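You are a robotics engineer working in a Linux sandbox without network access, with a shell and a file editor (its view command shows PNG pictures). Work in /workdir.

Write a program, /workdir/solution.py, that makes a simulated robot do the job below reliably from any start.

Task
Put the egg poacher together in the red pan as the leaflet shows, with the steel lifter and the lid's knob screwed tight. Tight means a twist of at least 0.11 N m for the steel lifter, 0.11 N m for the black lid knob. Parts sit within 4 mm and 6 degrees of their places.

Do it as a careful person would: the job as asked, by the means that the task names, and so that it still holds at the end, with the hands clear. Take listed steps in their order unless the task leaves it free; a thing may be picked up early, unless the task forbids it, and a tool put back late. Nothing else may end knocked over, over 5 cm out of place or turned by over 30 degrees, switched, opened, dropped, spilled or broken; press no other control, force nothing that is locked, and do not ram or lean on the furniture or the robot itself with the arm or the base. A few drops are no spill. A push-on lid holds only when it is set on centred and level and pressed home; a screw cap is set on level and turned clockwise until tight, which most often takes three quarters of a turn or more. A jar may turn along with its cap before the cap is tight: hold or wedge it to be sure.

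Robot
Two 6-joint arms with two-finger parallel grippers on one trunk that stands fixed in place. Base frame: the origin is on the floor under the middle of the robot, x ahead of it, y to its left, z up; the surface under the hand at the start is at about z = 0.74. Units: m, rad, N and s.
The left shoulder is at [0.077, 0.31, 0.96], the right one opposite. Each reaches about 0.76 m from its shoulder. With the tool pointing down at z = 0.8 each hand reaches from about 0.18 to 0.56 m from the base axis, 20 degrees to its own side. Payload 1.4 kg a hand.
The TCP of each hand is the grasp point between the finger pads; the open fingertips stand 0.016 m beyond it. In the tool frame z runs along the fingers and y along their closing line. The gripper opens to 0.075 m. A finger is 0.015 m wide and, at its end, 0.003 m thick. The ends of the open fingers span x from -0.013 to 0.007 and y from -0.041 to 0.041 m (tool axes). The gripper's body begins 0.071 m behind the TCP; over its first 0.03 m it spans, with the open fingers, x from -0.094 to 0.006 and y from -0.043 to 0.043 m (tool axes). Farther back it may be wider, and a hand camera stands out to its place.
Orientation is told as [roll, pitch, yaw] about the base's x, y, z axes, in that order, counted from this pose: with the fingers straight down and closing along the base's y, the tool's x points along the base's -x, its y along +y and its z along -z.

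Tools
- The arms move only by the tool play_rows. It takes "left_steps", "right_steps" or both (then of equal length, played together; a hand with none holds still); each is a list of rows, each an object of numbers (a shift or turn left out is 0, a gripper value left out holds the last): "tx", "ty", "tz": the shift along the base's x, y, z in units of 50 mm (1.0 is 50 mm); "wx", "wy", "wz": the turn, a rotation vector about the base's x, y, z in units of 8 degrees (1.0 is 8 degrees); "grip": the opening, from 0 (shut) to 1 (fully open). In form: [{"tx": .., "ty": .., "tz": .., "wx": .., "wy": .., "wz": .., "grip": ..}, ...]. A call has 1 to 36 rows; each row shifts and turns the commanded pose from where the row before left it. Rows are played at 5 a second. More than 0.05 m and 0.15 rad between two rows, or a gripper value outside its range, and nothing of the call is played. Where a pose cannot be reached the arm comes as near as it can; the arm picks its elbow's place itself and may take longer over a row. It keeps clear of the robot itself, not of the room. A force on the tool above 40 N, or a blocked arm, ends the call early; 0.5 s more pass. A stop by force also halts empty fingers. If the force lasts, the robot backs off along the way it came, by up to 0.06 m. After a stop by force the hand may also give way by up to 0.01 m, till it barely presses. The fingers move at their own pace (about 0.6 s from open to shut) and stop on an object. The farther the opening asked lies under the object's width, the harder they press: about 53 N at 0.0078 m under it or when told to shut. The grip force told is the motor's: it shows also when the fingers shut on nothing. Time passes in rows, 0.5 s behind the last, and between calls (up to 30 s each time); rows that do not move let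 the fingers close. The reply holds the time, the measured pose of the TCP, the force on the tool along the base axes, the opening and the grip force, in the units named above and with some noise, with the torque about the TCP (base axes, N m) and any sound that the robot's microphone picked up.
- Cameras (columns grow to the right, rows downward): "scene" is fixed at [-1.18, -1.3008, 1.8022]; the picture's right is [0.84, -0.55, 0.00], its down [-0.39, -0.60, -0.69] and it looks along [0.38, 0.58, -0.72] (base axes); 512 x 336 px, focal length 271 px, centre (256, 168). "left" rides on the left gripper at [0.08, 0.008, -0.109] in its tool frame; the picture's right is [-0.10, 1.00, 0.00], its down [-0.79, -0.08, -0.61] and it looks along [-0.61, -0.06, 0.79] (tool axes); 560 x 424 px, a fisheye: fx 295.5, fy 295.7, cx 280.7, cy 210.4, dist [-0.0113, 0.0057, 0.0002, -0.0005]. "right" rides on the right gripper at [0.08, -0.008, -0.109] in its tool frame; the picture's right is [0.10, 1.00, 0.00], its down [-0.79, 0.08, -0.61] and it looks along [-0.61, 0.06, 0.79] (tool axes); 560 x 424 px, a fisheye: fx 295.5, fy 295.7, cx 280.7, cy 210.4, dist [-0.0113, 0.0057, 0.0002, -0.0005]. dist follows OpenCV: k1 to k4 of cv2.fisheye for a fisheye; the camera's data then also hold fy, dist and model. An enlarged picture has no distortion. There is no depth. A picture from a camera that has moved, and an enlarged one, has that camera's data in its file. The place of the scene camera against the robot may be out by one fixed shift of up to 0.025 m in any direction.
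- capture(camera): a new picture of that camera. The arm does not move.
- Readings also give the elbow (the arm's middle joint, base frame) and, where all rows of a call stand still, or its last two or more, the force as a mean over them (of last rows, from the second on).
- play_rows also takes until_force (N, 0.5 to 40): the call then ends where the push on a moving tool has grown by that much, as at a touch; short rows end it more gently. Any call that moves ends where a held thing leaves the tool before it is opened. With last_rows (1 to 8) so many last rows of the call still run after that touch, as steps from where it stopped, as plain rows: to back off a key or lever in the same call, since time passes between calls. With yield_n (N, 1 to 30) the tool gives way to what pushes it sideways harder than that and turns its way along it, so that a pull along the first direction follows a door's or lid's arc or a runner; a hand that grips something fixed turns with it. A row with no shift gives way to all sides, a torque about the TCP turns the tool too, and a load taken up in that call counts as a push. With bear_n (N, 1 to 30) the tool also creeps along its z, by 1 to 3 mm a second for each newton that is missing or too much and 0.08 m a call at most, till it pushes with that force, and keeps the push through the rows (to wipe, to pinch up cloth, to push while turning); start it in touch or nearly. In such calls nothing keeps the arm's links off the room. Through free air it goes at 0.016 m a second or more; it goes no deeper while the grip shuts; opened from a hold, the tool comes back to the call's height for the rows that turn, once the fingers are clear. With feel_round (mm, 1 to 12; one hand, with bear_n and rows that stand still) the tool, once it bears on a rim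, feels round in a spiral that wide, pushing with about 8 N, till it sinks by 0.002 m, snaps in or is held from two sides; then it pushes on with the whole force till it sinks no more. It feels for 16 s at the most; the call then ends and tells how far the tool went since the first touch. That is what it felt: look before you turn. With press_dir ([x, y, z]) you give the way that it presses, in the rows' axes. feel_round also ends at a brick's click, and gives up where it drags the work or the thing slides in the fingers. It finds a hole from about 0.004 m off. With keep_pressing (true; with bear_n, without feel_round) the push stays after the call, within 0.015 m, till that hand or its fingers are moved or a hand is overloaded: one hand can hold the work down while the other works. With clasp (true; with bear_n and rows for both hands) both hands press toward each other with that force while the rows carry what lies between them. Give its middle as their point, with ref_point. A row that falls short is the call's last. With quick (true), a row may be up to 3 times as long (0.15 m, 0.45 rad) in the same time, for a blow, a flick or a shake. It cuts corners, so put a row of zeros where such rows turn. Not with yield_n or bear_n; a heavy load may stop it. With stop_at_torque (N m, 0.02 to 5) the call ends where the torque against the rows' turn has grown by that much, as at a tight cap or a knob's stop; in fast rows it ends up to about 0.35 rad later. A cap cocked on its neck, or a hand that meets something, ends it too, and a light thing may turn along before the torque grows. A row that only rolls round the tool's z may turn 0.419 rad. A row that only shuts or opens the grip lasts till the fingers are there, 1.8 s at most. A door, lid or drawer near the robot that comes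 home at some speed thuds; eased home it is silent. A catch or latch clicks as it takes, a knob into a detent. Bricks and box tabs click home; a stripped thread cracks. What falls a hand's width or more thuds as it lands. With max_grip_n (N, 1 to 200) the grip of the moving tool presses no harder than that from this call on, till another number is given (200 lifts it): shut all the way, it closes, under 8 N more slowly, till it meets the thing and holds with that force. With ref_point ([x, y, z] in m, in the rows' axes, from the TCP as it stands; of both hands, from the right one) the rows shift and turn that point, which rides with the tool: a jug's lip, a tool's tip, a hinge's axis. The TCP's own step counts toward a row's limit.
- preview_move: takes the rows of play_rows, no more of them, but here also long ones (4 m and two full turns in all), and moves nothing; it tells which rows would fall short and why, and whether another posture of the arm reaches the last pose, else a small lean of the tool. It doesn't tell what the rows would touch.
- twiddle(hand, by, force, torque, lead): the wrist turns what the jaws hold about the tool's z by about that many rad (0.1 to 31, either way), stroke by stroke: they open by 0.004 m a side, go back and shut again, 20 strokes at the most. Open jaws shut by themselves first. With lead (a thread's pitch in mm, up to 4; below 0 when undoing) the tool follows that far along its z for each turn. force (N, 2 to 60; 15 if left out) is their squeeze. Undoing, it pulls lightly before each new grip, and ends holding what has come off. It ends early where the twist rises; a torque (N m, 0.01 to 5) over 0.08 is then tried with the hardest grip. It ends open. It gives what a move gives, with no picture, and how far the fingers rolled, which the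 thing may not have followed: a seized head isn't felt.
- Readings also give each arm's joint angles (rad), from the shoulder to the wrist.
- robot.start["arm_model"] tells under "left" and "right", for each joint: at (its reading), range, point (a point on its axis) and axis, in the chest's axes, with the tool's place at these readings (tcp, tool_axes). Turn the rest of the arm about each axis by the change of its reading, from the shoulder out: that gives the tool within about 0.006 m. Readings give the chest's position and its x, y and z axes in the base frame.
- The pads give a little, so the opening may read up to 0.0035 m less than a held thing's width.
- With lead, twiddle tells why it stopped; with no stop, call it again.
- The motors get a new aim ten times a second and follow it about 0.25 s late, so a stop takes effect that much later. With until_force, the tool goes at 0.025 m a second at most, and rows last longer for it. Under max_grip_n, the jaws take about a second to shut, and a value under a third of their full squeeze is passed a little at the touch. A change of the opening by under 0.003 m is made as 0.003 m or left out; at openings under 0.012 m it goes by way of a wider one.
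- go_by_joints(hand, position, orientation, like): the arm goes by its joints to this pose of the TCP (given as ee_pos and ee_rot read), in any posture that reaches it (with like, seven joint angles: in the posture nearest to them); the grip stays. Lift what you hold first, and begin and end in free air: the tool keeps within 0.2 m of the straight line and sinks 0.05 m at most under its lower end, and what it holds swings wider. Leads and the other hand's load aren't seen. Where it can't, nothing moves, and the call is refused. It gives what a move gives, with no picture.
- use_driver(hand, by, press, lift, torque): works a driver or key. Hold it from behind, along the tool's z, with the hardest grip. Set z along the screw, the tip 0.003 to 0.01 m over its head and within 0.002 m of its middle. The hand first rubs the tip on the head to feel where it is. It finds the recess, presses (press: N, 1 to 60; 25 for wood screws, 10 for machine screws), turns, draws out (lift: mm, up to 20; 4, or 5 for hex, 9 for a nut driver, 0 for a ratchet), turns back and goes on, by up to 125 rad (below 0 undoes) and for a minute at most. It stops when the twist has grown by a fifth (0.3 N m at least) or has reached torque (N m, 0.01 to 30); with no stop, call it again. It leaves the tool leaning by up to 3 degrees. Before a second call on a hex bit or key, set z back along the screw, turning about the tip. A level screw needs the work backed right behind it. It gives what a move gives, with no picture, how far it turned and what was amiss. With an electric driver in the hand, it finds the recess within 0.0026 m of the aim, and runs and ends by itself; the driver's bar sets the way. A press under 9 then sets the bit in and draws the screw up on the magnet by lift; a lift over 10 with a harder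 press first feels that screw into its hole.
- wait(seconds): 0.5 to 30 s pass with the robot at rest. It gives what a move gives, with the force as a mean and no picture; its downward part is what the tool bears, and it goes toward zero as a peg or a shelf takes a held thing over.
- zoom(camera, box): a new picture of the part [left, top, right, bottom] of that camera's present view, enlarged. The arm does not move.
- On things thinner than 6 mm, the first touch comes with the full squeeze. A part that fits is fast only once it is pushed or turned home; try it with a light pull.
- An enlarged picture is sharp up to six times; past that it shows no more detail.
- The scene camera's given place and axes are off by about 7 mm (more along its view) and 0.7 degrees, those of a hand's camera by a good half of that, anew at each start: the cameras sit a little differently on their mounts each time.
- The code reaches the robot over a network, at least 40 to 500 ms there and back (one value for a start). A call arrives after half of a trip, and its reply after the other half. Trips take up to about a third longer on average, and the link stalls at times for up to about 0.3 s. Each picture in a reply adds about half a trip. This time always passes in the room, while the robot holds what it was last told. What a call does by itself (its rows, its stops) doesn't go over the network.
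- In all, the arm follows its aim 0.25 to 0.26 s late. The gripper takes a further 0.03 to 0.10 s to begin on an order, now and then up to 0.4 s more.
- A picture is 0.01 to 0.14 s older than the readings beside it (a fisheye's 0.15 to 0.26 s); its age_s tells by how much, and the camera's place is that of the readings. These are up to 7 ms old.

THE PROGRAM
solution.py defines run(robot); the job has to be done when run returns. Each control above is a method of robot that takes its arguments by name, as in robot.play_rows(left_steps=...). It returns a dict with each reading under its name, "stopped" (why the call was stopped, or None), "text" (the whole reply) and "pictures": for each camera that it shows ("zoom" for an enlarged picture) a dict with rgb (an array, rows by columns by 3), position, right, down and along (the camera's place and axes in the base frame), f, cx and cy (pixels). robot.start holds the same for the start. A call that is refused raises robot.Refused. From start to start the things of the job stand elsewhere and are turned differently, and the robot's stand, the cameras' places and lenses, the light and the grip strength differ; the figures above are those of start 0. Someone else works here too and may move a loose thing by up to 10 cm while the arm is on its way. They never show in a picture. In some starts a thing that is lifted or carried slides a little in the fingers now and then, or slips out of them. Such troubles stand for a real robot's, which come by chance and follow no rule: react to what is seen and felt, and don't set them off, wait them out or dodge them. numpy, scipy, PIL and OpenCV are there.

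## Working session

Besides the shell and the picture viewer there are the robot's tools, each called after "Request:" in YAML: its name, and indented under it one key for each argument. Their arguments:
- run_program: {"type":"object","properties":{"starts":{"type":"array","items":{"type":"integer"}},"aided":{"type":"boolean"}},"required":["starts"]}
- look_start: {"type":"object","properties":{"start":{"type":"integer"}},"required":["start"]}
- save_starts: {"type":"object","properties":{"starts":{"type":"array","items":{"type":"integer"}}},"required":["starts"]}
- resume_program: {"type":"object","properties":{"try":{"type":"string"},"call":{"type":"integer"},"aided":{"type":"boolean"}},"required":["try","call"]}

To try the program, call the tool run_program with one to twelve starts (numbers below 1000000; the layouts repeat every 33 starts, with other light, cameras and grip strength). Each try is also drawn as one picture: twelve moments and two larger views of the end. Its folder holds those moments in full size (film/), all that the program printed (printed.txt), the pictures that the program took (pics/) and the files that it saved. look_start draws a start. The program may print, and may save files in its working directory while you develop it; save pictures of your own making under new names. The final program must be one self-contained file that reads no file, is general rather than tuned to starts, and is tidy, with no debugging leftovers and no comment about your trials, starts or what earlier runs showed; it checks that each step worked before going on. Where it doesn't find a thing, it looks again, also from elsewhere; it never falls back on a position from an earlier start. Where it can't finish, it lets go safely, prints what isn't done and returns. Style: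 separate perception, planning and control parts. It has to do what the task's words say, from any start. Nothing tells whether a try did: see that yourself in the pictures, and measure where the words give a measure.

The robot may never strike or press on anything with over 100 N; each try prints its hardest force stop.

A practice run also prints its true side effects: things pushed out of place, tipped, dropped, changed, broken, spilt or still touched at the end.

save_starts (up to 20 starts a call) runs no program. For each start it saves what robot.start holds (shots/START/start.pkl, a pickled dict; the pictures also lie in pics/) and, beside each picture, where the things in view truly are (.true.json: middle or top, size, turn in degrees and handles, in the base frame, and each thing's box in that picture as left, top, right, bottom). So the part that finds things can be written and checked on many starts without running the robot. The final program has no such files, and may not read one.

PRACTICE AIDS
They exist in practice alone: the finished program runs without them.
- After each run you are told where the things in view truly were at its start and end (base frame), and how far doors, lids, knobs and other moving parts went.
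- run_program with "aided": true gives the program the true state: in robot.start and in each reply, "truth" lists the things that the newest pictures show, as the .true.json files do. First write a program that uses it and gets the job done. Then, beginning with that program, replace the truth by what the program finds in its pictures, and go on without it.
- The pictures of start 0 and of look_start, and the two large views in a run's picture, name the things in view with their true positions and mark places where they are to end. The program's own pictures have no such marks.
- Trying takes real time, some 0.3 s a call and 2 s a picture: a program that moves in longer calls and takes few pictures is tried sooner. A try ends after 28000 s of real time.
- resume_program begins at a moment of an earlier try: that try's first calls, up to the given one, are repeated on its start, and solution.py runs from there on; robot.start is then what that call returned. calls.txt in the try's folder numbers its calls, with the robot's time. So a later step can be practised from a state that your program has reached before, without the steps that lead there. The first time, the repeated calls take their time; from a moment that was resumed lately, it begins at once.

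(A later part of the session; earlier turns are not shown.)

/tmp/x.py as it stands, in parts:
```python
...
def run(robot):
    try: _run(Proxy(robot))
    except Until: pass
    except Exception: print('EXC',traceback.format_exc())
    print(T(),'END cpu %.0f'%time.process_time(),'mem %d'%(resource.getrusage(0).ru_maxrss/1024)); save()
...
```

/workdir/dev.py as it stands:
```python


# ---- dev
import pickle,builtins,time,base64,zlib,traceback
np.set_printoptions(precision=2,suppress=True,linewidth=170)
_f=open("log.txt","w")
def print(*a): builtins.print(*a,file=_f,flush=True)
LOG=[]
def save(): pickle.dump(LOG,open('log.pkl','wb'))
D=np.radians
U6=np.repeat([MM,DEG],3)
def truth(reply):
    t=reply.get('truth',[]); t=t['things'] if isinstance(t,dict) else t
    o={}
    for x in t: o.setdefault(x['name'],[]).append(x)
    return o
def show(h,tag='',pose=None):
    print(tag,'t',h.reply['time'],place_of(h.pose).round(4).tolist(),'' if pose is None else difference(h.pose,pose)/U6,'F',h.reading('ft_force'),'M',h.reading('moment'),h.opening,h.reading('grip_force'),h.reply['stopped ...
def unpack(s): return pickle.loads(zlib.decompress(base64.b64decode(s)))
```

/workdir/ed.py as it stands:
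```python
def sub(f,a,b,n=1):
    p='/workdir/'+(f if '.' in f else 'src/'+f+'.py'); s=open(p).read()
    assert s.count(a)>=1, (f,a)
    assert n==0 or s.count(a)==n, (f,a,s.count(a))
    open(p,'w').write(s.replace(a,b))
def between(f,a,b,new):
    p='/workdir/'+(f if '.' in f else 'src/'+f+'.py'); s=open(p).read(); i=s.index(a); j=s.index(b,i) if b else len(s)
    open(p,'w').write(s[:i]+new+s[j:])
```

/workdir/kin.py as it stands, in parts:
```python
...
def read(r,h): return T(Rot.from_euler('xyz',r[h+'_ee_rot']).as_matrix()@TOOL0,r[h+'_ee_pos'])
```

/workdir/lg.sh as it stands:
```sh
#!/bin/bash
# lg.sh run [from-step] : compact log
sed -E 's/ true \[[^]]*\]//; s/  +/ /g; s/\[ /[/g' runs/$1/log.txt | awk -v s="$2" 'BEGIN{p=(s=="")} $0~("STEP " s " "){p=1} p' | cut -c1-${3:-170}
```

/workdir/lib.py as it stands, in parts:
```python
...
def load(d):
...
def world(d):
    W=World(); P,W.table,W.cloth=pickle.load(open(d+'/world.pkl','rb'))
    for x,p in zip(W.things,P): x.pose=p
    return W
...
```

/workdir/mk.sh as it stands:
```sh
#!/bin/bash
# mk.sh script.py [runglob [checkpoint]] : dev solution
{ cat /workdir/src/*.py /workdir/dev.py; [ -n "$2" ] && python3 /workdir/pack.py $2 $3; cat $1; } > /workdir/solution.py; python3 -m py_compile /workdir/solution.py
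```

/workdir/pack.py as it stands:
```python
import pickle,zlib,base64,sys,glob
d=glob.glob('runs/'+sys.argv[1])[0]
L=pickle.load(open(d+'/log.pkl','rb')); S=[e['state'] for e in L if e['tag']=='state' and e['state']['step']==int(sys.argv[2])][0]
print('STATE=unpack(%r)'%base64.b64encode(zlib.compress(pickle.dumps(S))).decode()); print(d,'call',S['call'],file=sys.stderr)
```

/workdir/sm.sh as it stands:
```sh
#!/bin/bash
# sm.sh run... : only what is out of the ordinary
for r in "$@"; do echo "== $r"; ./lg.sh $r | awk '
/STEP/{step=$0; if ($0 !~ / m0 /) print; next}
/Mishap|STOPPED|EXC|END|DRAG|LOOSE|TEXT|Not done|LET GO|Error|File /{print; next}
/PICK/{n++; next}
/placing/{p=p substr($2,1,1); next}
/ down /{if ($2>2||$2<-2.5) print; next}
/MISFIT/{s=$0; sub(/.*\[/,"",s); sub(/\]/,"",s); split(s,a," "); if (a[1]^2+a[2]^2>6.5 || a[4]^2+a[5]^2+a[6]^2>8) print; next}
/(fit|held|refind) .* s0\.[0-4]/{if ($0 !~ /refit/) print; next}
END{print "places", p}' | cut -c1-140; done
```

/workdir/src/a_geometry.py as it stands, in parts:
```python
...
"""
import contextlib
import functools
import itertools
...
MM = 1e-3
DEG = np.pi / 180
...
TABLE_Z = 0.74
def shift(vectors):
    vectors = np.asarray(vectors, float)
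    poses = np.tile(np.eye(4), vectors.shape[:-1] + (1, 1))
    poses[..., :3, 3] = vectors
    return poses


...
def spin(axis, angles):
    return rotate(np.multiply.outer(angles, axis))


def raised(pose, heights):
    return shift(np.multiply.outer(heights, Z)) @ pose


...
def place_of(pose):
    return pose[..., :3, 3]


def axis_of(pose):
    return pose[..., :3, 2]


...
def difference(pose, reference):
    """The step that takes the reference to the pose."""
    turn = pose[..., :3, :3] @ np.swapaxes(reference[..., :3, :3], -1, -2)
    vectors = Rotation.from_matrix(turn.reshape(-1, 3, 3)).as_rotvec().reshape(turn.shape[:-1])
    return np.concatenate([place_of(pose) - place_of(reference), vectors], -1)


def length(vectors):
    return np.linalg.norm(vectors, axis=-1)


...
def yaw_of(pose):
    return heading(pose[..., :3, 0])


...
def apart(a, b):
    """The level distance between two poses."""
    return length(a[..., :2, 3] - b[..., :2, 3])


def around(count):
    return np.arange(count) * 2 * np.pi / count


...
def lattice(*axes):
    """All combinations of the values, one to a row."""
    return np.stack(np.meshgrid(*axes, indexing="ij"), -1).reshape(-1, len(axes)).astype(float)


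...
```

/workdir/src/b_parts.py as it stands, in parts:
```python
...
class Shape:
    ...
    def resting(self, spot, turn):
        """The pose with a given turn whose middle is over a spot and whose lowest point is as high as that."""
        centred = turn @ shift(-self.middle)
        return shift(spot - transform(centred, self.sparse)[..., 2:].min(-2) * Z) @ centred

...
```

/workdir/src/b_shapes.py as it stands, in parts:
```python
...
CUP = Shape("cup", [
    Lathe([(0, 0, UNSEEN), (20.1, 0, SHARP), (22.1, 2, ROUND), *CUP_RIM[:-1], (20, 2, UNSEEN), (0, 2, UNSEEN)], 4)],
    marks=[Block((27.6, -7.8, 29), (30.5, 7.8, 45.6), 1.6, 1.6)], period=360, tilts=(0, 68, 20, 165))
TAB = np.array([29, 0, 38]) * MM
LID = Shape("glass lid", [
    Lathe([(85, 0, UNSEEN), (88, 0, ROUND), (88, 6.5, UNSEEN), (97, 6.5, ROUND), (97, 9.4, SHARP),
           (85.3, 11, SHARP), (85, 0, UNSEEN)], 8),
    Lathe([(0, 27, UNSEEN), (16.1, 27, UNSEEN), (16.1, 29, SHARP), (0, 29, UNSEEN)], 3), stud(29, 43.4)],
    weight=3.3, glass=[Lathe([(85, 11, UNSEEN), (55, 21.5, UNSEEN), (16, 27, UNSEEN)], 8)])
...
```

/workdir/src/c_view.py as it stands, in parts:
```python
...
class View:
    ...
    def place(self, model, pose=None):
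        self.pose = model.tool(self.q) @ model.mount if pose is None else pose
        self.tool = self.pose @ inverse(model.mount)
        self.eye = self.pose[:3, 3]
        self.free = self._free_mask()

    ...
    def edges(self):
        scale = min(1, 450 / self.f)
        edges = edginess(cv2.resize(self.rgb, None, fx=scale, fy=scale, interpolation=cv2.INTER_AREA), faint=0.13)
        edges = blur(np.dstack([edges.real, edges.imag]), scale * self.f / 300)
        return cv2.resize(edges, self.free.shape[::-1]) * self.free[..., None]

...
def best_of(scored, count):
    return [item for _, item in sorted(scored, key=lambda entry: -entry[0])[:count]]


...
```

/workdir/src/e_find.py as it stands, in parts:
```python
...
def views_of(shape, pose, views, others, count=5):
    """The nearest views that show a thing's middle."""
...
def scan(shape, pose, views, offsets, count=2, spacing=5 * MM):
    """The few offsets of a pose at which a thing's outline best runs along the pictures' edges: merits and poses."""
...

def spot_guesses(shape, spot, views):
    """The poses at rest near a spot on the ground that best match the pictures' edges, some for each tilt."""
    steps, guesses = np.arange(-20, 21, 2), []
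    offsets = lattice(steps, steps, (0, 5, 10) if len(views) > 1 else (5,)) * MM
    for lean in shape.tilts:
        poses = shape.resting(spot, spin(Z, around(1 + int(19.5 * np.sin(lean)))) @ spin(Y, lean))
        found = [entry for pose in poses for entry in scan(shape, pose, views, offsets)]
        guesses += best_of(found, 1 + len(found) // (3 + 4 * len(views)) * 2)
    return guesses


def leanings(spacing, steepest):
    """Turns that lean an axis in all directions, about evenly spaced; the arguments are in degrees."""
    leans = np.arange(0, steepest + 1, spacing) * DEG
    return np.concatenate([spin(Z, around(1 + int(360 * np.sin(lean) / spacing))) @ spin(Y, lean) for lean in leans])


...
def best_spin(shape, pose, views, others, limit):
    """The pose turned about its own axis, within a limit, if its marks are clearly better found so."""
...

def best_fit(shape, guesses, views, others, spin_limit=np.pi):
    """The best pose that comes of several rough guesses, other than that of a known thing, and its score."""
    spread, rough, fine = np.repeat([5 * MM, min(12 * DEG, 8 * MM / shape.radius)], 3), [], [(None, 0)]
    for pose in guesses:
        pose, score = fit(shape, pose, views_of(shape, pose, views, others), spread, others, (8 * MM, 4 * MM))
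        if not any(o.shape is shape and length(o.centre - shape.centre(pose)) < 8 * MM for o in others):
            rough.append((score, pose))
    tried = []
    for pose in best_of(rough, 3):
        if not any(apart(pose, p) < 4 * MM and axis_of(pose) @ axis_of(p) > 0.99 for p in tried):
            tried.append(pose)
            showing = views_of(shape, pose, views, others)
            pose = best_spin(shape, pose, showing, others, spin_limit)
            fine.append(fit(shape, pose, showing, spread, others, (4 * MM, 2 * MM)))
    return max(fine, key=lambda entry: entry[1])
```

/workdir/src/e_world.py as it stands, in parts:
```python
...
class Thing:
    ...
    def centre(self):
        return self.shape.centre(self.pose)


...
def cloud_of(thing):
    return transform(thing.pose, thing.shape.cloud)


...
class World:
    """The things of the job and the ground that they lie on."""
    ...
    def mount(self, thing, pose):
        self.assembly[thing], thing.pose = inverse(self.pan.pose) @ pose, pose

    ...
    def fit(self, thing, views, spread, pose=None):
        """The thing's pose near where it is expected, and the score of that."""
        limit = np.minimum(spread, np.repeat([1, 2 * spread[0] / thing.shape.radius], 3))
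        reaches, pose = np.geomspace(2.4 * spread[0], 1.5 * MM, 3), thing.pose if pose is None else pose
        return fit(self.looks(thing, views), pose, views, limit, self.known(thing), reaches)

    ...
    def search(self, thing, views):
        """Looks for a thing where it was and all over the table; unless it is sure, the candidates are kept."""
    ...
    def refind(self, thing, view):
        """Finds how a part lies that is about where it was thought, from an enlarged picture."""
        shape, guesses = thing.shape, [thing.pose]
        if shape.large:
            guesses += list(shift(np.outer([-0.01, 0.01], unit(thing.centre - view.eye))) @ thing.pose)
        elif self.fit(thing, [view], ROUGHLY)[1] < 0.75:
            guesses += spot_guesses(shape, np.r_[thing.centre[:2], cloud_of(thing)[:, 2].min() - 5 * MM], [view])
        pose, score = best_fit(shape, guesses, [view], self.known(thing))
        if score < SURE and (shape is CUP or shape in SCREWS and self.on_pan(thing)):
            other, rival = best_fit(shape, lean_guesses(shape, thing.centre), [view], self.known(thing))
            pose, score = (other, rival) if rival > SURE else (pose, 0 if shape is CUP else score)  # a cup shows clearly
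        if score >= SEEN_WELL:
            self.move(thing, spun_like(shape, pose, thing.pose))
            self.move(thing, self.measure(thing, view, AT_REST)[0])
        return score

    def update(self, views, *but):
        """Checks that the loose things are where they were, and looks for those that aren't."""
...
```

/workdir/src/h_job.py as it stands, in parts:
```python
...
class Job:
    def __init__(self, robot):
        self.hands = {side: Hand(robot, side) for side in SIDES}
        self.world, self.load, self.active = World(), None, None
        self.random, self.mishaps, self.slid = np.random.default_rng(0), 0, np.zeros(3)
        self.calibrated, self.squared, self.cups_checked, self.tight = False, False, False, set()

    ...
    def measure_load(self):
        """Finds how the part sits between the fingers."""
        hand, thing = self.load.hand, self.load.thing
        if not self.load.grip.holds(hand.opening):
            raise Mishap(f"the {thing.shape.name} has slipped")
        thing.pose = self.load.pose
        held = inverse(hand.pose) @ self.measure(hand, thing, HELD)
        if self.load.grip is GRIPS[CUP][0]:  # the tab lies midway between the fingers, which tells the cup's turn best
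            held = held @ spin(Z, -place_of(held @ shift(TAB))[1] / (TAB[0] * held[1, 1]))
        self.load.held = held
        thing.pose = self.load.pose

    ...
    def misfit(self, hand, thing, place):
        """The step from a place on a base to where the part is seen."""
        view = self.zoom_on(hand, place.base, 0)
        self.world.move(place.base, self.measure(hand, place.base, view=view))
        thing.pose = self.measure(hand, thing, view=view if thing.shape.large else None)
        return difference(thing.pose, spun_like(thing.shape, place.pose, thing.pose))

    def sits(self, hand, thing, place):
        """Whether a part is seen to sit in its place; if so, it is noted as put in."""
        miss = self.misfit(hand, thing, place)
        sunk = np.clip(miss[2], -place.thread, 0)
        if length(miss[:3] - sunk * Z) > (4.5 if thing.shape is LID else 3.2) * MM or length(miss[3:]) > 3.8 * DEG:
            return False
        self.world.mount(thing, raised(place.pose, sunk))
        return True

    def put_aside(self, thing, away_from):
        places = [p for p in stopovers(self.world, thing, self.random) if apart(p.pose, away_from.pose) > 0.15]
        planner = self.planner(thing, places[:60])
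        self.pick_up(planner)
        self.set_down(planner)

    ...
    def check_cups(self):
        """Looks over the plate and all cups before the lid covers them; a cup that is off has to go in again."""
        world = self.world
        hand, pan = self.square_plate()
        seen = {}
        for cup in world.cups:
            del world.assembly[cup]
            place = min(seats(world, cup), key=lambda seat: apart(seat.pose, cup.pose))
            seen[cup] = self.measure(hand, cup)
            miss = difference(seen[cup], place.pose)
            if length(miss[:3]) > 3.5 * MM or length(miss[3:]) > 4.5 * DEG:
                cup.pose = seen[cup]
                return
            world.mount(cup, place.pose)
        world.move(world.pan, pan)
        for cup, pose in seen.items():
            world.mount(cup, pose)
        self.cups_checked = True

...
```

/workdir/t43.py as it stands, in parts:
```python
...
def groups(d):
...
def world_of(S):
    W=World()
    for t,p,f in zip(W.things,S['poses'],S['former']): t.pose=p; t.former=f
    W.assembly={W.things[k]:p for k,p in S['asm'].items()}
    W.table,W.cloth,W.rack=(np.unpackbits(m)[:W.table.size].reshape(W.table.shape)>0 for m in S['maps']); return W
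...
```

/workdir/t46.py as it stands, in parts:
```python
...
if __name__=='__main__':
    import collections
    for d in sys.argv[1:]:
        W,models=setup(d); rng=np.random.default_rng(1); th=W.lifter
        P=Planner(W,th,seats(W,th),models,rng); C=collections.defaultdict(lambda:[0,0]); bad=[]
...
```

```bash
cd /workdir; export OMP_NUM_THREADS=1 OPENBLAS_NUM_THREADS=1; cat > t73.py <<'EOF'
from lib import *
L=pickle.load(open('runs/039_start50/log.pkl','rb'))
for i,e in enumerate(L):
    if e['tag'] in('state','mapped') and 'state' in e and 70<i<380:
        S=e['state']; print(i,e['tag'],S.get('step'),[k for k in S['asm']],[None if p is None else (CUP.centre(p)[:2]*1000).round().astype(int).tolist() for p in S['poses'][6:10]], S['poses'][0][:2,3].round(3))
EOF
python3 t73.py
```

```text
71 state 5 [0, 4, 11] [[554, -47], [549, 306], [376, -36], [363, 398]] [0.57 0.12]
77 state 6 [0, 4, 11] [[554, -47], [540, 212], [376, -36], [363, 398]] [0.57 0.12]
99 mapped None [0, 4, 11] [[554, -47], None, [376, -36], [363, 398]] [0.57 0.12]
117 state 7 [0, 4, 11] [[552, -46], [530, 232], [603, 163], [363, 400]] [0.57 0.12]
139 mapped None [0, 4, 11] [[552, -46], [530, 232], [603, 163], [363, 400]] [0.57 0.12]
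257 state 8 [0, 4, 11] [[552, -46], [527, 234], [529, 234], [603, 163]] [0.57 0.12]
279 mapped None [0, 4, 11] [[552, -46], [527, 234], [529, 234], [603, 163]] [0.57 0.12]
296 state 9 [0, 4, 11, 9] [[551, -46], [526, 234], [527, 234], [610, 91]] [0.57 0.12]
320 mapped None [0, 4, 11, 9] [[551, -46], [526, 234], [527, 234], [594, 70]] [0.55 0.1 ]
321 state 10 [0, 4, 11, 9] [[552, -46], [530, 236], [529, 236], [593, 72]] [0.55 0.1 ]
329 state 11 [0, 4, 11, 9] [[552, -46], [520, 331], [529, 236], [593, 72]] [0.55 0.1 ]
341 mapped None [0, 4, 11, 9] [[552, -46], [282, 443], [529, 236], [593, 72]] [0.55 0.1 ]
345 state 12 [0, 4, 11, 9] [[552, -43], [282, 443], None, [595, 75]] [0.56 0.1 ]
367 mapped None [0, 4, 11, 9] [[552, -43], [421, 496], None, [595, 75]] [0.56 0.1 ]
```

```bash
cd /workdir; for r in 035 036 039; do echo $r; for d in runs/${r}_*; do ./lg.sh $(basename $d) | grep -B2 "MISFIT cup \[" | python3 -c "
import sys,re
L=sys.stdin.read().split('\n'); out=[]
for i,l in enumerate(L):
    if 'MISFIT cup [' in l:
        try:
            m=float(l.split()[-1].strip(']')) if l.split()[-1]!=']' else float(l.split()[-2])
            c=re.findall(r' y(-?\d+) t',L[i-1])[-1]; p=re.findall(r' y(-?\d+) t',L[i-2])[-1]
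            out.append('%.1f/%d'%(m,(int(c)-int(p))%90-45))
        except Exception as e: pass
print(' ',' '.join(out))"; done; done
```

```text
035
  
  1.3/0 -2.1/-2 1.4/1 -0.1/-1
  
  -0.3/1 0.1/0 -0.1/0 1.9/1
  0.0/0 1.2/1 -1.7/0 0.0/0
  -3.6/-4 -1.5/-2 1.5/1 -0.3/0
  -0.2/-1 -0.2/0 -2.1/-2 -2.3/-2
  0.0/-1 0.9/1 -0.3/-1 -1.7/-2
  0.6/0 0.4/0 0.0/-1 -0.7/-1
  0.5/0 0.6/0 -0.4/-1 -0.5/-1
036
  4.1/5 6.9/6 1.4/1 1.8/1 -0.1/-1 -0.6/-1
  0.7/0 1.1/0 -1.2/-1 -2.1/-1
  0.6/1 0.0/0 1.1/0 -0.6/0
  -0.4/-1 0.6/0 0.2/0 -1.2/0
  0.4/-1 0.3/-1 -1.3/-2 -0.0/-1
  -0.8/-1 1.2/1 0.9/1 -0.4/-1
  0.9/0 0.6/0 0.5/0 0.7/0
  0.6/0 1.1/1 0.5/1 0.6/0
039
  -4.4/-3 0.2/-1 0.4/1 -5.7/-6 0.7/1 0.5/1 -0.9/0
  -1.2/-2 -0.8/-1 4.2/4 0.3/0 0.4/0
  1.7/2 -0.8/-1 0.8/2 -1.8/-2
  -1.0/-1 -1.4/-1 -1.5/-2 1.3/2
  -0.5/-1 -1.6/-1 0.6/-1 0.5/-1
  -2.2/-2 1.7/1 92.8/3 0.5/0 2.9/4
  -2.0/-2 -0.6/-1 2.4/1 1.1/0
```

```bash
cd /workdir; cat > t74.py <<'EOF'
import sys,re,glob,subprocess,numpy as np
R=[]
for d in sorted(glob.glob('runs/03[89]_*')):
    L=subprocess.run(['./lg.sh',d[5:]],capture_output=True,text=True).stdout.split('\n')
    for i,l in enumerate(L):
        if 'MISFIT cup [' in l and any(' down ' in x or 'approached' in x for x in L[i-4:i]):
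            m=float(re.findall(r'-?[\d.]+',l)[-1])
            h=[x for x in L[i-9:i] if 'held cup' in x]
            if h and 'LOOSE' not in h[-1]:
                dd=float(re.findall(r'-?[\d.]+',re.search(r'moved \[(.*?)\]',h[-1]).group(1))[-1])
                if abs(m)<8: R.append((dd,m))
R=np.array(R); print(R.tolist()); print(np.polyfit(*R.T,1),R.std(0),[(k,round(np.sqrt(np.mean((R[:,1]-k*R[:,0])**2)),2)) for k in (0,.25,.5,.75,1)])
EOF
python3 t74.py
```

```text
[[0.2, -0.0], [0.1, 0.4], [0.0, 1.8], [0.0, 0.3], [0.0, 1.5], [-0.5, -0.4], [-1.6, -4.4], [0.0, 0.4], [-0.0, 0.7], [0.2, 0.5], [-0.2, -0.9], [-0.4, -1.2], [0.4, -0.8], [0.0, 4.2], [-0.1, 0.3], [0.1, 0.4], [0.3, 1.7], [0.5, -0.8], [1.6, 0.8], [-0.6, -1.8], [-0.1, -1.0], [0.1, -1.4], [0.1, 1.3], [0.1, -0.5], [-0.1, -1.6], [-0.1, 0.6], [-0.1, 0.5], [-0.4, -2.2], [0.2, 1.7], [0.0, 0.5], [0.1, 2.9], [-0.3, -2.0], [-0.1, -0.6], [0.2, 2.4], [-0.0, 1.1]]
[1.86764706 0.14705882] [0.44578754 1.59988265] [(0, np.float64(1.6)), (0.25, np.float64(1.55)), (0.5, np.float64(1.5)), (0.75, np.float64(1.46)), (1, np.float64(1.43))]
```

```bash
cd /workdir; cat > /tmp/e4.py <<'EOF'
from ed import *
between('e_find','def spot_guesses','def leanings','''def spot_guesses(shape, spot, views):
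    """The poses at rest near a spot, or a board's height above it, that best match the pictures' edges."""
    steps, guesses = np.arange(-20, 21, 2), []
    offsets, turns = lattice(steps, steps, (0, 5, 10)) * MM, 19.5 if len(views) > 1 else 29.5
    for lean in shape.tilts:
        poses = shape.resting(spot, spin(Z, around(1 + int(turns * np.sin(lean)))) @ spin(Y, lean))
        found = [entry for pose in poses for entry in scan(shape, pose, views, offsets)]
        guesses += best_of(found, 1 + len(found) // (3 + 4 * len(views)) * 2)
    return guesses


''')
sub('e_world','''            guesses += spot_guesses(shape, np.r_[thing.centre[:2], cloud_of(thing)[:, 2].min() - 5 * MM], [view])
''','''            level = cloud_of(thing)[:, 2].min() - 5 * MM
            spot = np.r_[thing.centre[:2], level if level > TABLE_Z + 10 * MM else TABLE_Z]
            guesses += spot_guesses(shape, spot, [view])
''')
between('e_find','def best_fit',None,'''def best_fit(shape, guesses, views, others, spin_limit=np.pi):
    """The best pose that comes of several rough guesses, other than that of a known thing, and its score."""
    spread, rough, fine = np.repeat([5 * MM, min(12 * DEG, 8 * MM / shape.radius)], 3), [], []

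    def is_new(pose):
        return all(length(other.centre - shape.centre(pose)) > 11 * MM for other in others if other.shape is shape)

    for pose in guesses:
        pose, score = fit(shape, pose, views_of(shape, pose, views, others), spread, others, (8 * MM, 4 * MM))
        rough += [(score, pose)] * is_new(pose)
    tried = []
    for pose in best_of(rough, 3):
        if not any(apart(pose, p) < 4 * MM and axis_of(pose) @ axis_of(p) > 0.99 for p in tried):
            tried.append(pose)
            showing = views_of(shape, pose, views, others)
            pose = best_spin(shape, pose, showing, others, spin_limit)
            pose, score = fit(shape, pose, showing, spread, others, (4 * MM, 2 * MM))
            fine += [(pose, score)] * is_new(pose)
    return max(fine, key=lambda entry: entry[1], default=(None, 0))
''')
sub('h_job','''            held = held @ spin(Z, -place_of(held @ shift(TAB))[1] / (TAB[0] * held[1, 1]))
''','''            held = held @ spin(Z, -0.4 * place_of(held @ shift(TAB))[1] / (TAB[0] * held[1, 1]))
''')
sub('h_job','# the tab lies midway between the fingers, which tells the cup\'s turn best','# the tab lies midway between the fingers, which also tells the turn')
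sub('h_job','''        self.world, self.load, self.active = World(), None, None
''','''        self.world, self.load = World(), None
        self.active = self.hands["left"]  # the hand that is out over the table, and has to make room for the other
        self.misfits = collections.Counter()  # how often each part has been seen to sit badly
''')
sub('a_geometry','import contextlib\n','import collections\nimport contextlib\n')
between('h_job','    def sits(self','    def put_aside','''    def close_enough(self, thing, miss, slack=0.0):
        """Whether a step from a part's place is small; the bounds near the task's own as attempts fail."""
        slack = min(slack + 0.25 * self.misfits[thing], 1.0)
        reach, angle = (4.5 if thing.shape is LID else 3.2 + 0.6 * slack) * MM, (3.8 + 1.6 * slack) * DEG
        close = length(miss[:3]) < reach and length(miss[3:]) < angle
        self.misfits[thing] += not close
        return close

    def sits(self, hand, thing, place):
        """Whether a part is seen to sit in its place; if so, it is noted as put in."""
        miss = self.misfit(hand, thing, place)
        sunk = np.clip(miss[2], -place.thread, 0)
        miss[2] -= sunk
        if not self.close_enough(thing, miss):
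            return False
        self.world.mount(thing, raised(place.pose, sunk))
        return True

''')
sub('h_job','''            miss = difference(seen[cup], place.pose)
            if length(miss[:3]) > 3.5 * MM or length(miss[3:]) > 4.5 * DEG:
''','''            if not self.close_enough(cup, difference(seen[cup], place.pose), slack=0.5):
''')
EOF
PYTHONPATH=. python3 /tmp/e4.py; export OMP_NUM_THREADS=1 OPENBLAS_NUM_THREADS=1
sed -i "s/^VAR={/VAR={'src':spot_guesses,/" t71.py; python3 t71.py src &
cat > t75.py <<'EOF'
from t43 import *
for k,(V,M,L) in enumerate(groups('runs/039_start50')):
    if k!=2: continue
    W=world_of(M['state']); W.update(V)
    for c in W.cups: print(c.centre,round(yaw_of(c.pose)/DEG),[CUP.centre(p).round(3).tolist() for p in c.candidates])
EOF
python3 t75.py; wait
```

```text
[ 0.55 -0.05  0.78] 96 []
[0.53 0.23 0.76] 124 []
[0.6  0.16 0.78] 46 [[0.602, 0.159, 0.778], [0.602, 0.159, 0.778], [0.526, 0.245, 0.776], [0.601, 0.16, 0.799]]
[0.36 0.4  0.77] -2 []
src 151 156 1.2s [('035_start44', 47), ('035_start44', 47), ('036_start26', 23), ('036_start26', 23), ('036_start46', 40)]
```

```bash
cd /workdir; ./mk.sh e/full.py; python3 -c "import runpy; runpy.run_path('solution.py')"; rm -rf src_old9; cp -r src src_old9; du -sh runs; df -h . | tail -1
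```

```text
7.9G	runs
/dev/vda        252G   11G   72G  13% /
```

Request:
run_program:
  starts: [66,67,68,69,70,71,72,74]
  aided: true

```text
start 66: the program ran to its end; ended at 1520 s after 999 calls; force stops 0; side effects: none; picture: runs/040_start66/film.png
truly, at the start (base frame, m): red poacher pan middle [0.484, 0.09, 0.774], turned -90.0 degrees; cup plate middle [0.486, 0.445, 0.767], turned -88.0 degrees; poaching cup middle [0.33, 0.277, 0.773], turned 139.0 degrees; poaching cup middle [0.282, 0.173, 0.763], turned 163.0 degrees; poaching cup middle [0.267, -0.24, 0.767], turned 77.0 degrees; poaching cup middle [0.26, -0.07, 0.763], turned 46.0 degrees; glass lid middle [0.485, -0.251, 0.773], turned -90.0 degrees; steel lifter middle [0.433, 0.306, 0.762], turned 102.0 degrees; black lid knob middle [0.514, -0.095, 0.767], turned 45.0 degrees; cream draining board middle [0.439, -0.205, 0.745], turned -90.0 degrees; grey draining board middle [0.44, 0.395, 0.749], turned -88.0 degrees
truly, at the end (base frame, m): red poacher pan middle [0.482, 0.06, 0.774], turned -90.0 degrees; cup plate middle [0.481, 0.059, 0.788], turned -89.0 degrees; poaching cup middle [0.448, 0.022, 0.778], turned -134.0 degrees; poaching cup middle [0.445, 0.092, 0.778], turned 135.0 degrees; poaching cup middle [0.518, 0.024, 0.778], turned -42.0 degrees; poaching cup middle [0.516, 0.095, 0.778], turned 44.0 degrees; glass lid middle [0.48, 0.06, 0.824], turned -63.0 degrees; steel lifter middle [0.481, 0.059, 0.799], turned 85.0 degrees; black lid knob middle [0.48, 0.06, 0.848], turned 37.0 degrees; grey draining board middle [0.44, 0.395, 0.749], turned -88.0 degrees; cream draining board middle [0.439, -0.205, 0.745], turned -90.0 degrees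; napkin middle [0.626, -0.47, 0.763], its own corners [[0.633, -0.485, 0.741], [0.689, -0.551, 0.745], [0.702, -0.479, 0.771], [0.507, -0.383, 0.743]], 23% lying open

start 67: the program ran to its end; ended at 1801 s after 1149 calls; force stops 0; side effects: none; picture: runs/040_start67/film.png
truly, at the start (base frame, m): red poacher pan middle [0.534, 0.09, 0.774], turned -90.0 degrees; cup plate middle [0.515, 0.417, 0.767], turned -85.0 degrees; poaching cup middle [0.537, 0.263, 0.773], turned -88.0 degrees; poaching cup middle [0.36, 0.286, 0.773], turned 102.0 degrees; poaching cup middle [0.333, -0.074, 0.773], turned -5.0 degrees; poaching cup middle [0.479, -0.072, 0.773], turned 168.0 degrees; glass lid middle [0.537, -0.24, 0.773], turned -87.0 degrees; steel lifter middle [0.381, 0.087, 0.752], turned -75.0 degrees; black lid knob middle [0.605, -0.067, 0.767], turned 160.0 degrees; grey draining board middle [0.471, 0.366, 0.749], turned -85.0 degrees; cream draining board middle [0.489, -0.196, 0.745], turned -87.0 degrees
truly, at the end (base frame, m): red poacher pan middle [0.536, 0.088, 0.774], turned -90.0 degrees; cup plate middle [0.534, 0.089, 0.788], turned -89.0 degrees; poaching cup middle [0.498, 0.053, 0.778], turned -134.0 degrees; poaching cup middle [0.498, 0.124, 0.778], turned 136.0 degrees; poaching cup middle [0.571, 0.054, 0.778], turned -45.0 degrees; poaching cup middle [0.57, 0.125, 0.778], turned 44.0 degrees; glass lid middle [0.534, 0.088, 0.824], turned -70.0 degrees; steel lifter middle [0.534, 0.089, 0.799], turned 38.0 degrees; black lid knob middle [0.534, 0.088, 0.848], turned 144.0 degrees; grey draining board middle [0.471, 0.366, 0.749], turned -85.0 degrees; cream draining board middle [0.489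, -0.196, 0.745], turned -87.0 degrees

start 68: the program ran to its end; ended at 1846 s after 1175 calls; force stops 0; side effects: none; picture: runs/040_start68/film.png
truly, at the start (base frame, m): red poacher pan middle [0.515, 0.0, 0.774], turned -85.0 degrees; cup plate middle [0.51, 0.35, 0.767], turned -89.0 degrees; poaching cup middle [0.455, 0.163, 0.773], turned 112.0 degrees; poaching cup middle [0.329, 0.262, 0.773], turned -76.0 degrees; poaching cup middle [0.325, -0.086, 0.763], turned 86.0 degrees; poaching cup middle [0.389, -0.231, 0.773], turned -6.0 degrees; glass lid middle [0.535, -0.351, 0.773], turned -90.0 degrees; steel lifter middle [0.555, 0.235, 0.762], turned -12.0 degrees; black lid knob middle [0.573, -0.163, 0.767], turned 87.0 degrees; grey draining board middle [0.463, 0.302, 0.749], turned -89.0 degrees; cream draining board middle [0.489, -0.305, 0.745], turned -90.0 degrees
truly, at the end (base frame, m): red poacher pan middle [0.528, 0.008, 0.774], turned -84.0 degrees; cup plate middle [0.528, 0.009, 0.788], turned -85.0 degrees; poaching cup middle [0.49, 0.041, 0.778], turned 139.0 degrees; poaching cup middle [0.567, -0.023, 0.778], turned -39.0 degrees; poaching cup middle [0.496, -0.029, 0.778], turned -130.0 degrees; poaching cup middle [0.559, 0.048, 0.778], turned 50.0 degrees; glass lid middle [0.527, 0.008, 0.824], turned -40.0 degrees; steel lifter middle [0.528, 0.009, 0.799], turned 146.0 degrees; black lid knob middle [0.527, 0.008, 0.848], turned 113.0 degrees; grey draining board middle [0.463, 0.302, 0.749], turned -89.0 degrees; cream draining board middle [0.489, -0.305, 0.745], turned -90.0 degrees

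start 69: the program ran to its end; ended at 1649 s after 1023 calls; force stops 0; side effects: none; picture: runs/040_start69/film.png
truly, at the start (base frame, m): red poacher pan middle [0.534, 0.04, 0.774], turned -90.0 degrees; cup plate middle [0.522, 0.37, 0.767], turned -91.0 degrees; poaching cup middle [0.367, 0.198, 0.773], turned -111.0 degrees; poaching cup middle [0.472, 0.227, 0.773], turned 18.0 degrees; poaching cup middle [0.479, -0.113, 0.773], turned 15.0 degrees; poaching cup middle [0.351, -0.201, 0.773], turned 104.0 degrees; glass lid middle [0.535, -0.301, 0.773], turned -90.0 degrees; steel lifter middle [0.355, -0.029, 0.752], turned 8.0 degrees; black lid knob middle [0.594, -0.143, 0.767], turned -90.0 degrees; grey draining board middle [0.474, 0.322, 0.749], turned -91.0 degrees; cream draining board middle [0.489, -0.255, 0.745], turned -90.0 degrees
truly, at the end (base frame, m): red poacher pan middle [0.541, 0.026, 0.774], turned -89.0 degrees; cup plate middle [0.542, 0.027, 0.788], turned -89.0 degrees; poaching cup middle [0.507, 0.063, 0.778], turned 136.0 degrees; poaching cup middle [0.578, -0.009, 0.778], turned -44.0 degrees; poaching cup middle [0.576, 0.063, 0.778], turned 46.0 degrees; poaching cup middle [0.507, -0.01, 0.778], turned -136.0 degrees; glass lid middle [0.542, 0.027, 0.824], turned -62.0 degrees; steel lifter middle [0.542, 0.027, 0.799], turned 128.0 degrees; black lid knob middle [0.542, 0.027, 0.848], turned -87.0 degrees; grey draining board middle [0.474, 0.322, 0.749], turned -91.0 degrees; cream draining board middle [0.489, -0.255, 0.745], turned -90.0 degrees

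start 70: the program ran to its end; ended at 3453 s after 1566 calls; force stops 0; side effects: poach cup4 on the floor; picture: runs/040_start70/film.png
truly, at the start (base frame, m): red poacher pan middle [0.473, 0.036, 0.774], turned -88.0 degrees; cup plate middle [0.483, 0.36, 0.767], turned -89.0 degrees; poaching cup middle [0.337, 0.297, 0.773], turned -29.0 degrees; poaching cup middle [0.273, 0.047, 0.763], turned 134.0 degrees; poaching cup middle [0.371, -0.139, 0.773], turned 91.0 degrees; poaching cup middle [0.276, -0.093, 0.767], turned 111.0 degrees; glass lid middle [0.49, -0.289, 0.773], turned -90.0 degrees; steel lifter middle [0.495, 0.17, 0.762], turned 93.0 degrees; black lid knob middle [0.459, -0.114, 0.767], turned 162.0 degrees; cream draining board middle [0.444, -0.243, 0.745], turned -90.0 degrees; grey draining board middle [0.436, 0.311, 0.749], turned -89.0 degrees
truly, at the end (base frame, m): red poacher pan middle [0.473, 0.036, 0.774], turned -88.0 degrees; cup plate middle [0.474, 0.037, 0.788], turned -87.0 degrees; poaching cup middle [0.512, 0.004, 0.778], turned -41.0 degrees; poaching cup middle [0.437, 0.07, 0.778], turned 137.0 degrees; poaching cup middle [0.508, 0.075, 0.778], turned 48.0 degrees; glass lid middle [0.49, -0.289, 0.773], turned -90.0 degrees; steel lifter middle [0.474, 0.037, 0.799], turned -173.0 degrees; black lid knob middle [0.459, -0.114, 0.767], turned 162.0 degrees; grey draining board middle [0.436, 0.311, 0.749], turned -89.0 degrees; cream draining board middle [0.444, -0.243, 0.745], turned -90.0 degrees; napkin middle [0.627, -0.52, 0.763], its own corners [[0.633, -0.535, 0.741], [0.69, -0.601, 0.745], [0.702, -0.529, 0.771], [0.507, -0.433, 0.743]], 23% lying open

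start 71: the program ran to its end; ended at 1511 s after 951 calls; force stops 0; side effects: none; picture: runs/040_start71/film.png
truly, at the start (base frame, m): red poacher pan middle [0.527, 0.094, 0.774], turned -88.0 degrees; cup plate middle [0.521, 0.453, 0.767], turned -90.0 degrees; poaching cup middle [0.349, 0.266, 0.773], turned 145.0 degrees; poaching cup middle [0.476, 0.275, 0.773], turned 168.0 degrees; poaching cup middle [0.628, -0.19, 0.769], turned -41.0 degrees; poaching cup middle [0.329, 0.007, 0.763], turned 5.0 degrees; glass lid middle [0.378, -0.271, 0.773], turned -105.0 degrees; steel lifter middle [0.34, 0.091, 0.752], turned -70.0 degrees; black lid knob middle [0.394, -0.098, 0.767], turned -90.0 degrees; cream draining board middle [0.464, -0.184, 0.745], turned -94.0 degrees
truly, at the end (base frame, m): red poacher pan middle [0.527, 0.095, 0.774], turned -88.0 degrees; cup plate middle [0.526, 0.095, 0.788], turned -88.0 degrees; poaching cup middle [0.492, 0.059, 0.778], turned -133.0 degrees; poaching cup middle [0.49, 0.128, 0.778], turned 136.0 degrees; poaching cup middle [0.561, 0.132, 0.778], turned 47.0 degrees; poaching cup middle [0.563, 0.061, 0.778], turned -43.0 degrees; glass lid middle [0.526, 0.096, 0.824], turned -148.0 degrees; steel lifter middle [0.526, 0.095, 0.799], turned -153.0 degrees; black lid knob middle [0.526, 0.096, 0.848], turned -103.0 degrees; grey draining board middle [0.473, 0.405, 0.749], turned -90.0 degrees; cream draining board middle [0.464, -0.184, 0.745], turned -94.0 degrees

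start 72: the program ran to its end; ended at 1872 s after 1215 calls; force stops 0; side effects: none; picture: runs/040_start72/film.png
truly, at the start (base frame, m): red poacher pan middle [0.475, 0.157, 0.774], turned -93.0 degrees; cup plate middle [0.459, 0.48, 0.767], turned -88.0 degrees; poaching cup middle [0.266, 0.241, 0.763], turned -164.0 degrees; poaching cup middle [0.273, 0.368, 0.773], turned 21.0 degrees; poaching cup middle [0.324, -0.014, 0.773], turned -128.0 degrees; poaching cup middle [0.295, -0.191, 0.773], turned 65.0 degrees; glass lid middle [0.517, -0.201, 0.773], turned -94.0 degrees; steel lifter middle [0.472, 0.367, 0.762], turned -172.0 degrees; cream draining board middle [0.439, -0.155, 0.745], turned -90.0 degrees; grey draining board middle [0.413, 0.43, 0.749], turned -88.0 degrees; leaflet middle [0.74, 0.145, 0.873], turned -93.0 degrees
truly, at the end (base frame, m): red poacher pan middle [0.464, 0.176, 0.774], turned -97.0 degrees; cup plate middle [0.465, 0.175, 0.788], turned -97.0 degrees; poaching cup middle [0.434, 0.214, 0.778], turned 127.0 degrees; poaching cup middle [0.495, 0.134, 0.778], turned -51.0 degrees; poaching cup middle [0.425, 0.143, 0.778], turned -143.0 degrees; poaching cup middle [0.505, 0.205, 0.778], turned 37.0 degrees; glass lid middle [0.466, 0.176, 0.824], turned -57.0 degrees; steel lifter middle [0.465, 0.175, 0.799], turned -153.0 degrees; black lid knob middle [0.466, 0.176, 0.848], turned 176.0 degrees; grey draining board middle [0.413, 0.43, 0.749], turned -88.0 degrees; cream draining board middle [0.439, -0.155, 0.745], turned -90.0 degrees; napkin middle [0.626, -0.42, 0.763], its own corners [[0.633, -0.435, 0.741], [0.689, -0.501, 0.745], [0.702, -0.429, 0.771], [0.507,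 -0.333, 0.743]], 23% lying open

start 74: the program ran to its end; ended at 1505 s after 891 calls; force stops 0; side effects: none; picture: runs/040_start74/film.png
truly, at the start (base frame, m): red poacher pan middle [0.484, 0.09, 0.774], turned -90.0 degrees; cup plate middle [0.473, 0.453, 0.767], turned -91.0 degrees; poaching cup middle [0.303, 0.293, 0.773], turned -3.0 degrees; poaching cup middle [0.251, 0.399, 0.767], turned 86.0 degrees; poaching cup middle [0.27, 0.025, 0.763], turned 35.0 degrees; poaching cup middle [0.272, -0.106, 0.768], turned -74.0 degrees; glass lid middle [0.485, -0.251, 0.773], turned -90.0 degrees; steel lifter middle [0.427, 0.214, 0.752], turned 84.0 degrees; black lid knob middle [0.569, -0.099, 0.767], turned -152.0 degrees; grey draining board middle [0.424, 0.406, 0.749], turned -91.0 degrees; cream draining board middle [0.439, -0.205, 0.745], turned -90.0 degrees
truly, at the end (base frame, m): red poacher pan middle [0.484, 0.09, 0.774], turned -90.0 degrees; cup plate middle [0.483, 0.09, 0.788], turned -90.0 degrees; poaching cup middle [0.518, 0.054, 0.778], turned -45.0 degrees; poaching cup middle [0.518, 0.124, 0.778], turned 45.0 degrees; poaching cup middle [0.448, 0.055, 0.778], turned -135.0 degrees; poaching cup middle [0.449, 0.125, 0.778], turned 134.0 degrees; glass lid middle [0.482, 0.091, 0.824], turned -61.0 degrees; steel lifter middle [0.483, 0.09, 0.799], turned 107.0 degrees; black lid knob middle [0.482, 0.091, 0.848], turned -144.0 degrees; grey draining board middle [0.428, 0.405, 0.749], turned -90.0 degrees; cream draining board middle [0.439, -0.205, 0.745], turned -90.0 degrees; napkin middle [0.626, -0.47, 0.763], its own corners [[0.633, -0.485, 0.741], [0.689, -0.551, 0.745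], [0.702, -0.479, 0.771], [0.507, -0.383, 0.743]], 23% lying open
```

```bash
cd /workdir; ./sm.sh 040_start66 040_start67 040_start68 040_start69 040_start70 040_start71 040_start72 040_start74 | cut -c1-130
```

```text
== 040_start66
 #74 fit cup s0.11 LOOSE 0.02 moved [-1.3 2.2 1.6 8.7 -7.2 148.3] y-49.7 t8.5 y162 t0 err [-48.9 46. 1.1]
Mishap: the cup isn't where it was expected.
[381 622s] STEP 6 put a cup in m1 cpu 90 mem 424
 DRAGGED [0.7 0.8 0. 0.2 0. 0.1] F [-1.3 0.9 -1.6]
 MISFIT cup [0.2 0.5 0.4 -0.2 -0. -3. ]
[999 1520s] END cpu 166 mem 431
places gsggggsggg
== 040_start67
 #118 fit glass lid s0.10 moved [4.8 -1.5 0.9 -0.6 -0.5 0. ] y0.0 t0.7 y-87 t0 err [92.1 1.8 -1. ]
Mishap: the glass lid isn't where it was expected.
[644 1017s] STEP 9 put a cup in m1 cpu 121 mem 406
[760 1196s] STOPPED stopped in row 8 (left hand): the held thing left the tool; the commanded pose is now the measured one
Mishap: stopped in row 8 (left hand): the held thing left the tool; the commanded pose is now the measured one.
[760 1196s] STEP 10 put a cup in m2 cpu 132 mem 410
 #205 held glass lid s0.72 LOOSE 0.32 moved [-0.4 -0.7 -6.6 -0.4 0.2 -0. ] y28.1 t0.4 y-62 t0 err [-8.7 11.7 0.2]
[1149 1801s] END cpu 178 mem 466
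places gssggggsgggsg
== 040_start68
 #86 fit cup s0.00 moved [0. 0. 0. 0. 0. 0.] y87.6 t0.5 y85 t0 err [-30.1 -69.8 0.8]
Mishap: the cup isn't where it was expected.
[495 832s] STEP 6 put a cup in m1 cpu 101 mem 414
 DRAGGED [-0.6 -2.3 0.1 -0.3 -0.4 -0.2] F [0.5 0.2 1.4]
[1175 1846s] END cpu 167 mem 438
places gssggggsggg
== 040_start69
 #45 fit steel lifter s0.26 moved [-6.9 2.8 -0.8 -0.1 0.4 -0. ] y-161.8 t85.3 y8 t81 err [1.3 3.1 -12.6]
Mishap: the steel lifter isn't where it was expected.
[119 225s] STEP 3 set the steel lifter on its stud m1 cpu 74 mem 377
 #108 fit pan s0.78 LOOSE 0.72 moved [0.4 0.6 -3.9 -0. 0.5 1.8] y1.9 t0.5 y-89 t0 err [6.3 6.1 -1.7]
[1023 1649s] END cpu 174 mem 417
places gsggggggg
== 040_start70
[512 888s] STOPPED stopped in row 6 (left hand): the held thing left the tool; the commanded pose is now the measured one
Mishap: stopped in row 6 (left hand): the held thing left the tool; the commanded pose is now the measured one.
[512 888s] STEP 7 put a cup in m1 cpu 109 mem 410
 TEXT ['heard: thud']
 #116 refind cup s0.00 [0.36, -0.149, 0.783] y74 t179 y91 t0 err [-11.4 -10. 10. ]
 #117 refind cup s0.00 [0.349, -0.157, 0.786] y61 t155 y91 t0 err [-21.5 -17.7 13.2]
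Mishap: the cup isn't to be seen.
[562 1023s] STEP 8 put a cup in m2 cpu 169 mem 426
 #141 fit cup s0.72 LOOSE 0.61 moved [-1.2 0.4 1.8 0.1 2.6 -8.1] y-84.6 t4.9 y91 t0 err [-7.1 -8.2 2.6]
 #143 refind cup s0.00 [0.363, -0.149, 0.792] y-77 t157 y91 t0 err [-7.8 -9.9 19.5]
Mishap: the cup isn't to be seen.
[612 1162s] STEP 9 put a cup in m3 cpu 243 mem 451
 #167 refind cup s0.00 [0.359, -0.157, 0.798] y26 t157 y91 t0 err [-12.3 -17.8 24.9]
Mishap: the cup isn't to be seen.
[660 1283s] STEP 10 put a cup in m4 cpu 279 mem 455
 #191 refind cup s0.00 [0.361, -0.146, 0.783] y128 t174 y91 t0 err [-9.6 -7.3 10.1]
Mishap: the cup isn't to be seen.
[708 1410s] STEP 11 put a cup in m5 cpu 318 mem 455
 #215 refind cup s0.00 [0.365, -0.145, 0.784] y-77 t167 y91 t0 err [-6.5 -5.6 10.8]
 #216 refind cup s0.00 [0.367, -0.13, 0.774] y-22 t63 y91 t0 err [-3.5 9.2 0.5]
Mishap: the cup isn't to be seen.
[758 1551s] STEP 12 put a cup in m6 cpu 375 mem 457
 #240 refind cup s0.00 [0.363, -0.145, 0.786] y-77 t162 y91 t0 err [-8.5 -6.1 13.3]
Mishap: the cup isn't to be seen.
[806 1681s] STEP 13 put a cup in m7 cpu 419 mem 464
 #264 refind cup s0.00 [0.366, -0.149, 0.785] y25 t163 y91 t0 err [-5.1 -10.2 12.1]
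Mishap: the cup isn't to be seen.
[854 1813s] STEP 14 put a cup in m8 cpu 464 mem 464
 #288 refind cup s0.00 [0.363, -0.146, 0.781] y69 t171 y91 t0 err [-7.8 -6.6 7.6]
 #289 refind cup s0.00 [0.355, -0.131, 0.764] y-140 t66 y91 t0 err [-16. 7.7 -8.8]
Mishap: the cup isn't to be seen.
[904 1959s] STEP 15 put a cup in m9 cpu 524 mem 480
 #313 refind cup s0.00 [0.363, -0.147, 0.783] y-25 t163 y91 t0 err [-8.1 -7.7 10.4]
Mishap: the cup isn't to be seen.
[952 2092s] STEP 16 put a cup in m10 cpu 570 mem 488
 #366 refind cup s0.00 [0.372, -0.147, 0.761] y155 t33 y-41 t0 err [-140.4 -151.5 -17.2]
Mishap: the cup isn't where it was seen.
[1142 2430s] STEP 19 put a cup in m1 cpu 645 mem 488
Mishap: the cup isn't to be seen.
[1188 2527s] STEP 20 put a cup in m2 cpu 670 mem 488
Mishap: the cup isn't to be seen.
[1230 2623s] STEP 21 put a cup in m3 cpu 697 mem 488
Mishap: the cup isn't to be seen.
[1272 2722s] STEP 22 put a cup in m4 cpu 730 mem 488
Mishap: the cup isn't to be seen.
[1314 2828s] STEP 23 put a cup in m5 cpu 764 mem 488
Mishap: the cup isn't to be seen.
[1356 2934s] STEP 24 put a cup in m6 cpu 798 mem 488
Mishap: the cup isn't to be seen.
[1398 3039s] STEP 25 put a cup in m7 cpu 829 mem 488
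Mishap: the cup isn't to be seen.
[1440 3141s] STEP 26 put a cup in m8 cpu 863 mem 488
Mishap: the cup isn't to be seen.
[1482 3244s] STEP 27 put a cup in m9 cpu 895 mem 488
Mishap: the cup isn't to be seen.
[1524 3348s] STEP 28 put a cup in m10 cpu 928 mem 488
Mishap: the cup isn't to be seen.
Not done: put a cup in; check the cups; put the lid on; set the knob on its stud; screw the knob tight.
[1566 3453s] END cpu 961 mem 488
places gsggggg
== 040_start71
 down -2.8 [1. -0.5 -2.4 0.2 0. 0. ] F [0.1 -0.6 0.4]
 #121 held cup s0.77 LOOSE 0.68 moved [1.5 0.3 -0.7 -0.4 1.3 -3.1] y-44.3 t1.6 y-43 t0 err [0.2 0.9 -2.2]
[951 1511s] END cpu 147 mem 409
places ggsggggsggg
== 040_start72
Mishap: the fingers missed the steel lifter.
[130 205s] STEP 3 set the steel lifter on its stud m1 cpu 73 mem 413
 #72 fit steel lifter s0.04 moved [-4.2 3.5 1. -0. 0. -0.2] y12.4 t91.9 y69 t91 err [-69.3 -6.3 -0. ]
Mishap: the steel lifter isn't where it was expected.
[185 328s] STEP 4 set the steel lifter on its stud m2 cpu 129 mem 429
 DRAGGED [4.4 -1.9 -0. -0.7 -0.9 -0.3] F [-1.4 0.1 -1.3]
[1215 1872s] END cpu 264 mem 457
places gsgggsgsggssg
== 040_start74
 #48 fit steel lifter s0.52 LOOSE 0.14 moved [1.1 -0.1 -15.3 19.3 17.7 -4.3] y55.0 t87.3 y-13 t81 err [2.6 -1.5 -19.8]
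 TEXT ['left hand out of reach, approached as far as the arm can: row 1 (row 1: joint 4 at its end (1 is at the shoulder); short b
 TEXT ['left hand out of reach, approached as far as the arm can: row 1 (row 1: joint 4 at its end (1 is at the shoulder); short b
 TEXT ['left hand out of reach, approached as far as the arm can: row 1 (row 1: joint 4 at its end (1 is at the shoulder); short b
 TEXT ['left hand out of reach, approached as far as the arm can: row 1 (row 1: joint 4 at its end (1 is at the shoulder); short b
 TEXT ['left hand out of reach, approached as far as the arm can: row 1 (row 1: joint 4 at its end (1 is at the shoulder); short b
 TEXT ['left hand out of reach, approached as far as the arm can: row 1 (row 1: joint 4 at its end (1 is at the shoulder); short b
 TEXT ['left hand out of reach, approached as far as the arm can: row 1 (row 1: joint 4 at its end (1 is at the shoulder); short b
 TEXT ['left hand out of reach, approached as far as the arm can: row 1 (row 1: joint 4 at its end (1 is at the shoulder); short b
 #49 held steel lifter s0.55 LOOSE 0.01 moved [-5.1 5.2 8.8 -2.8 -4.3 9.5] y53.7 t91.2 y-123 t90 err [-0.9 5.9 -14.3]
 #51 held steel lifter s0.71 LOOSE 0.50 moved [-0.4 -0.1 9.7 0.1 0.1 -0.4] y59.7 t87.7 y-131 t86 err [-4.9 3.3 -3.8]
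[891 1505s] END cpu 148 mem 411
places gsssggggsggg
```

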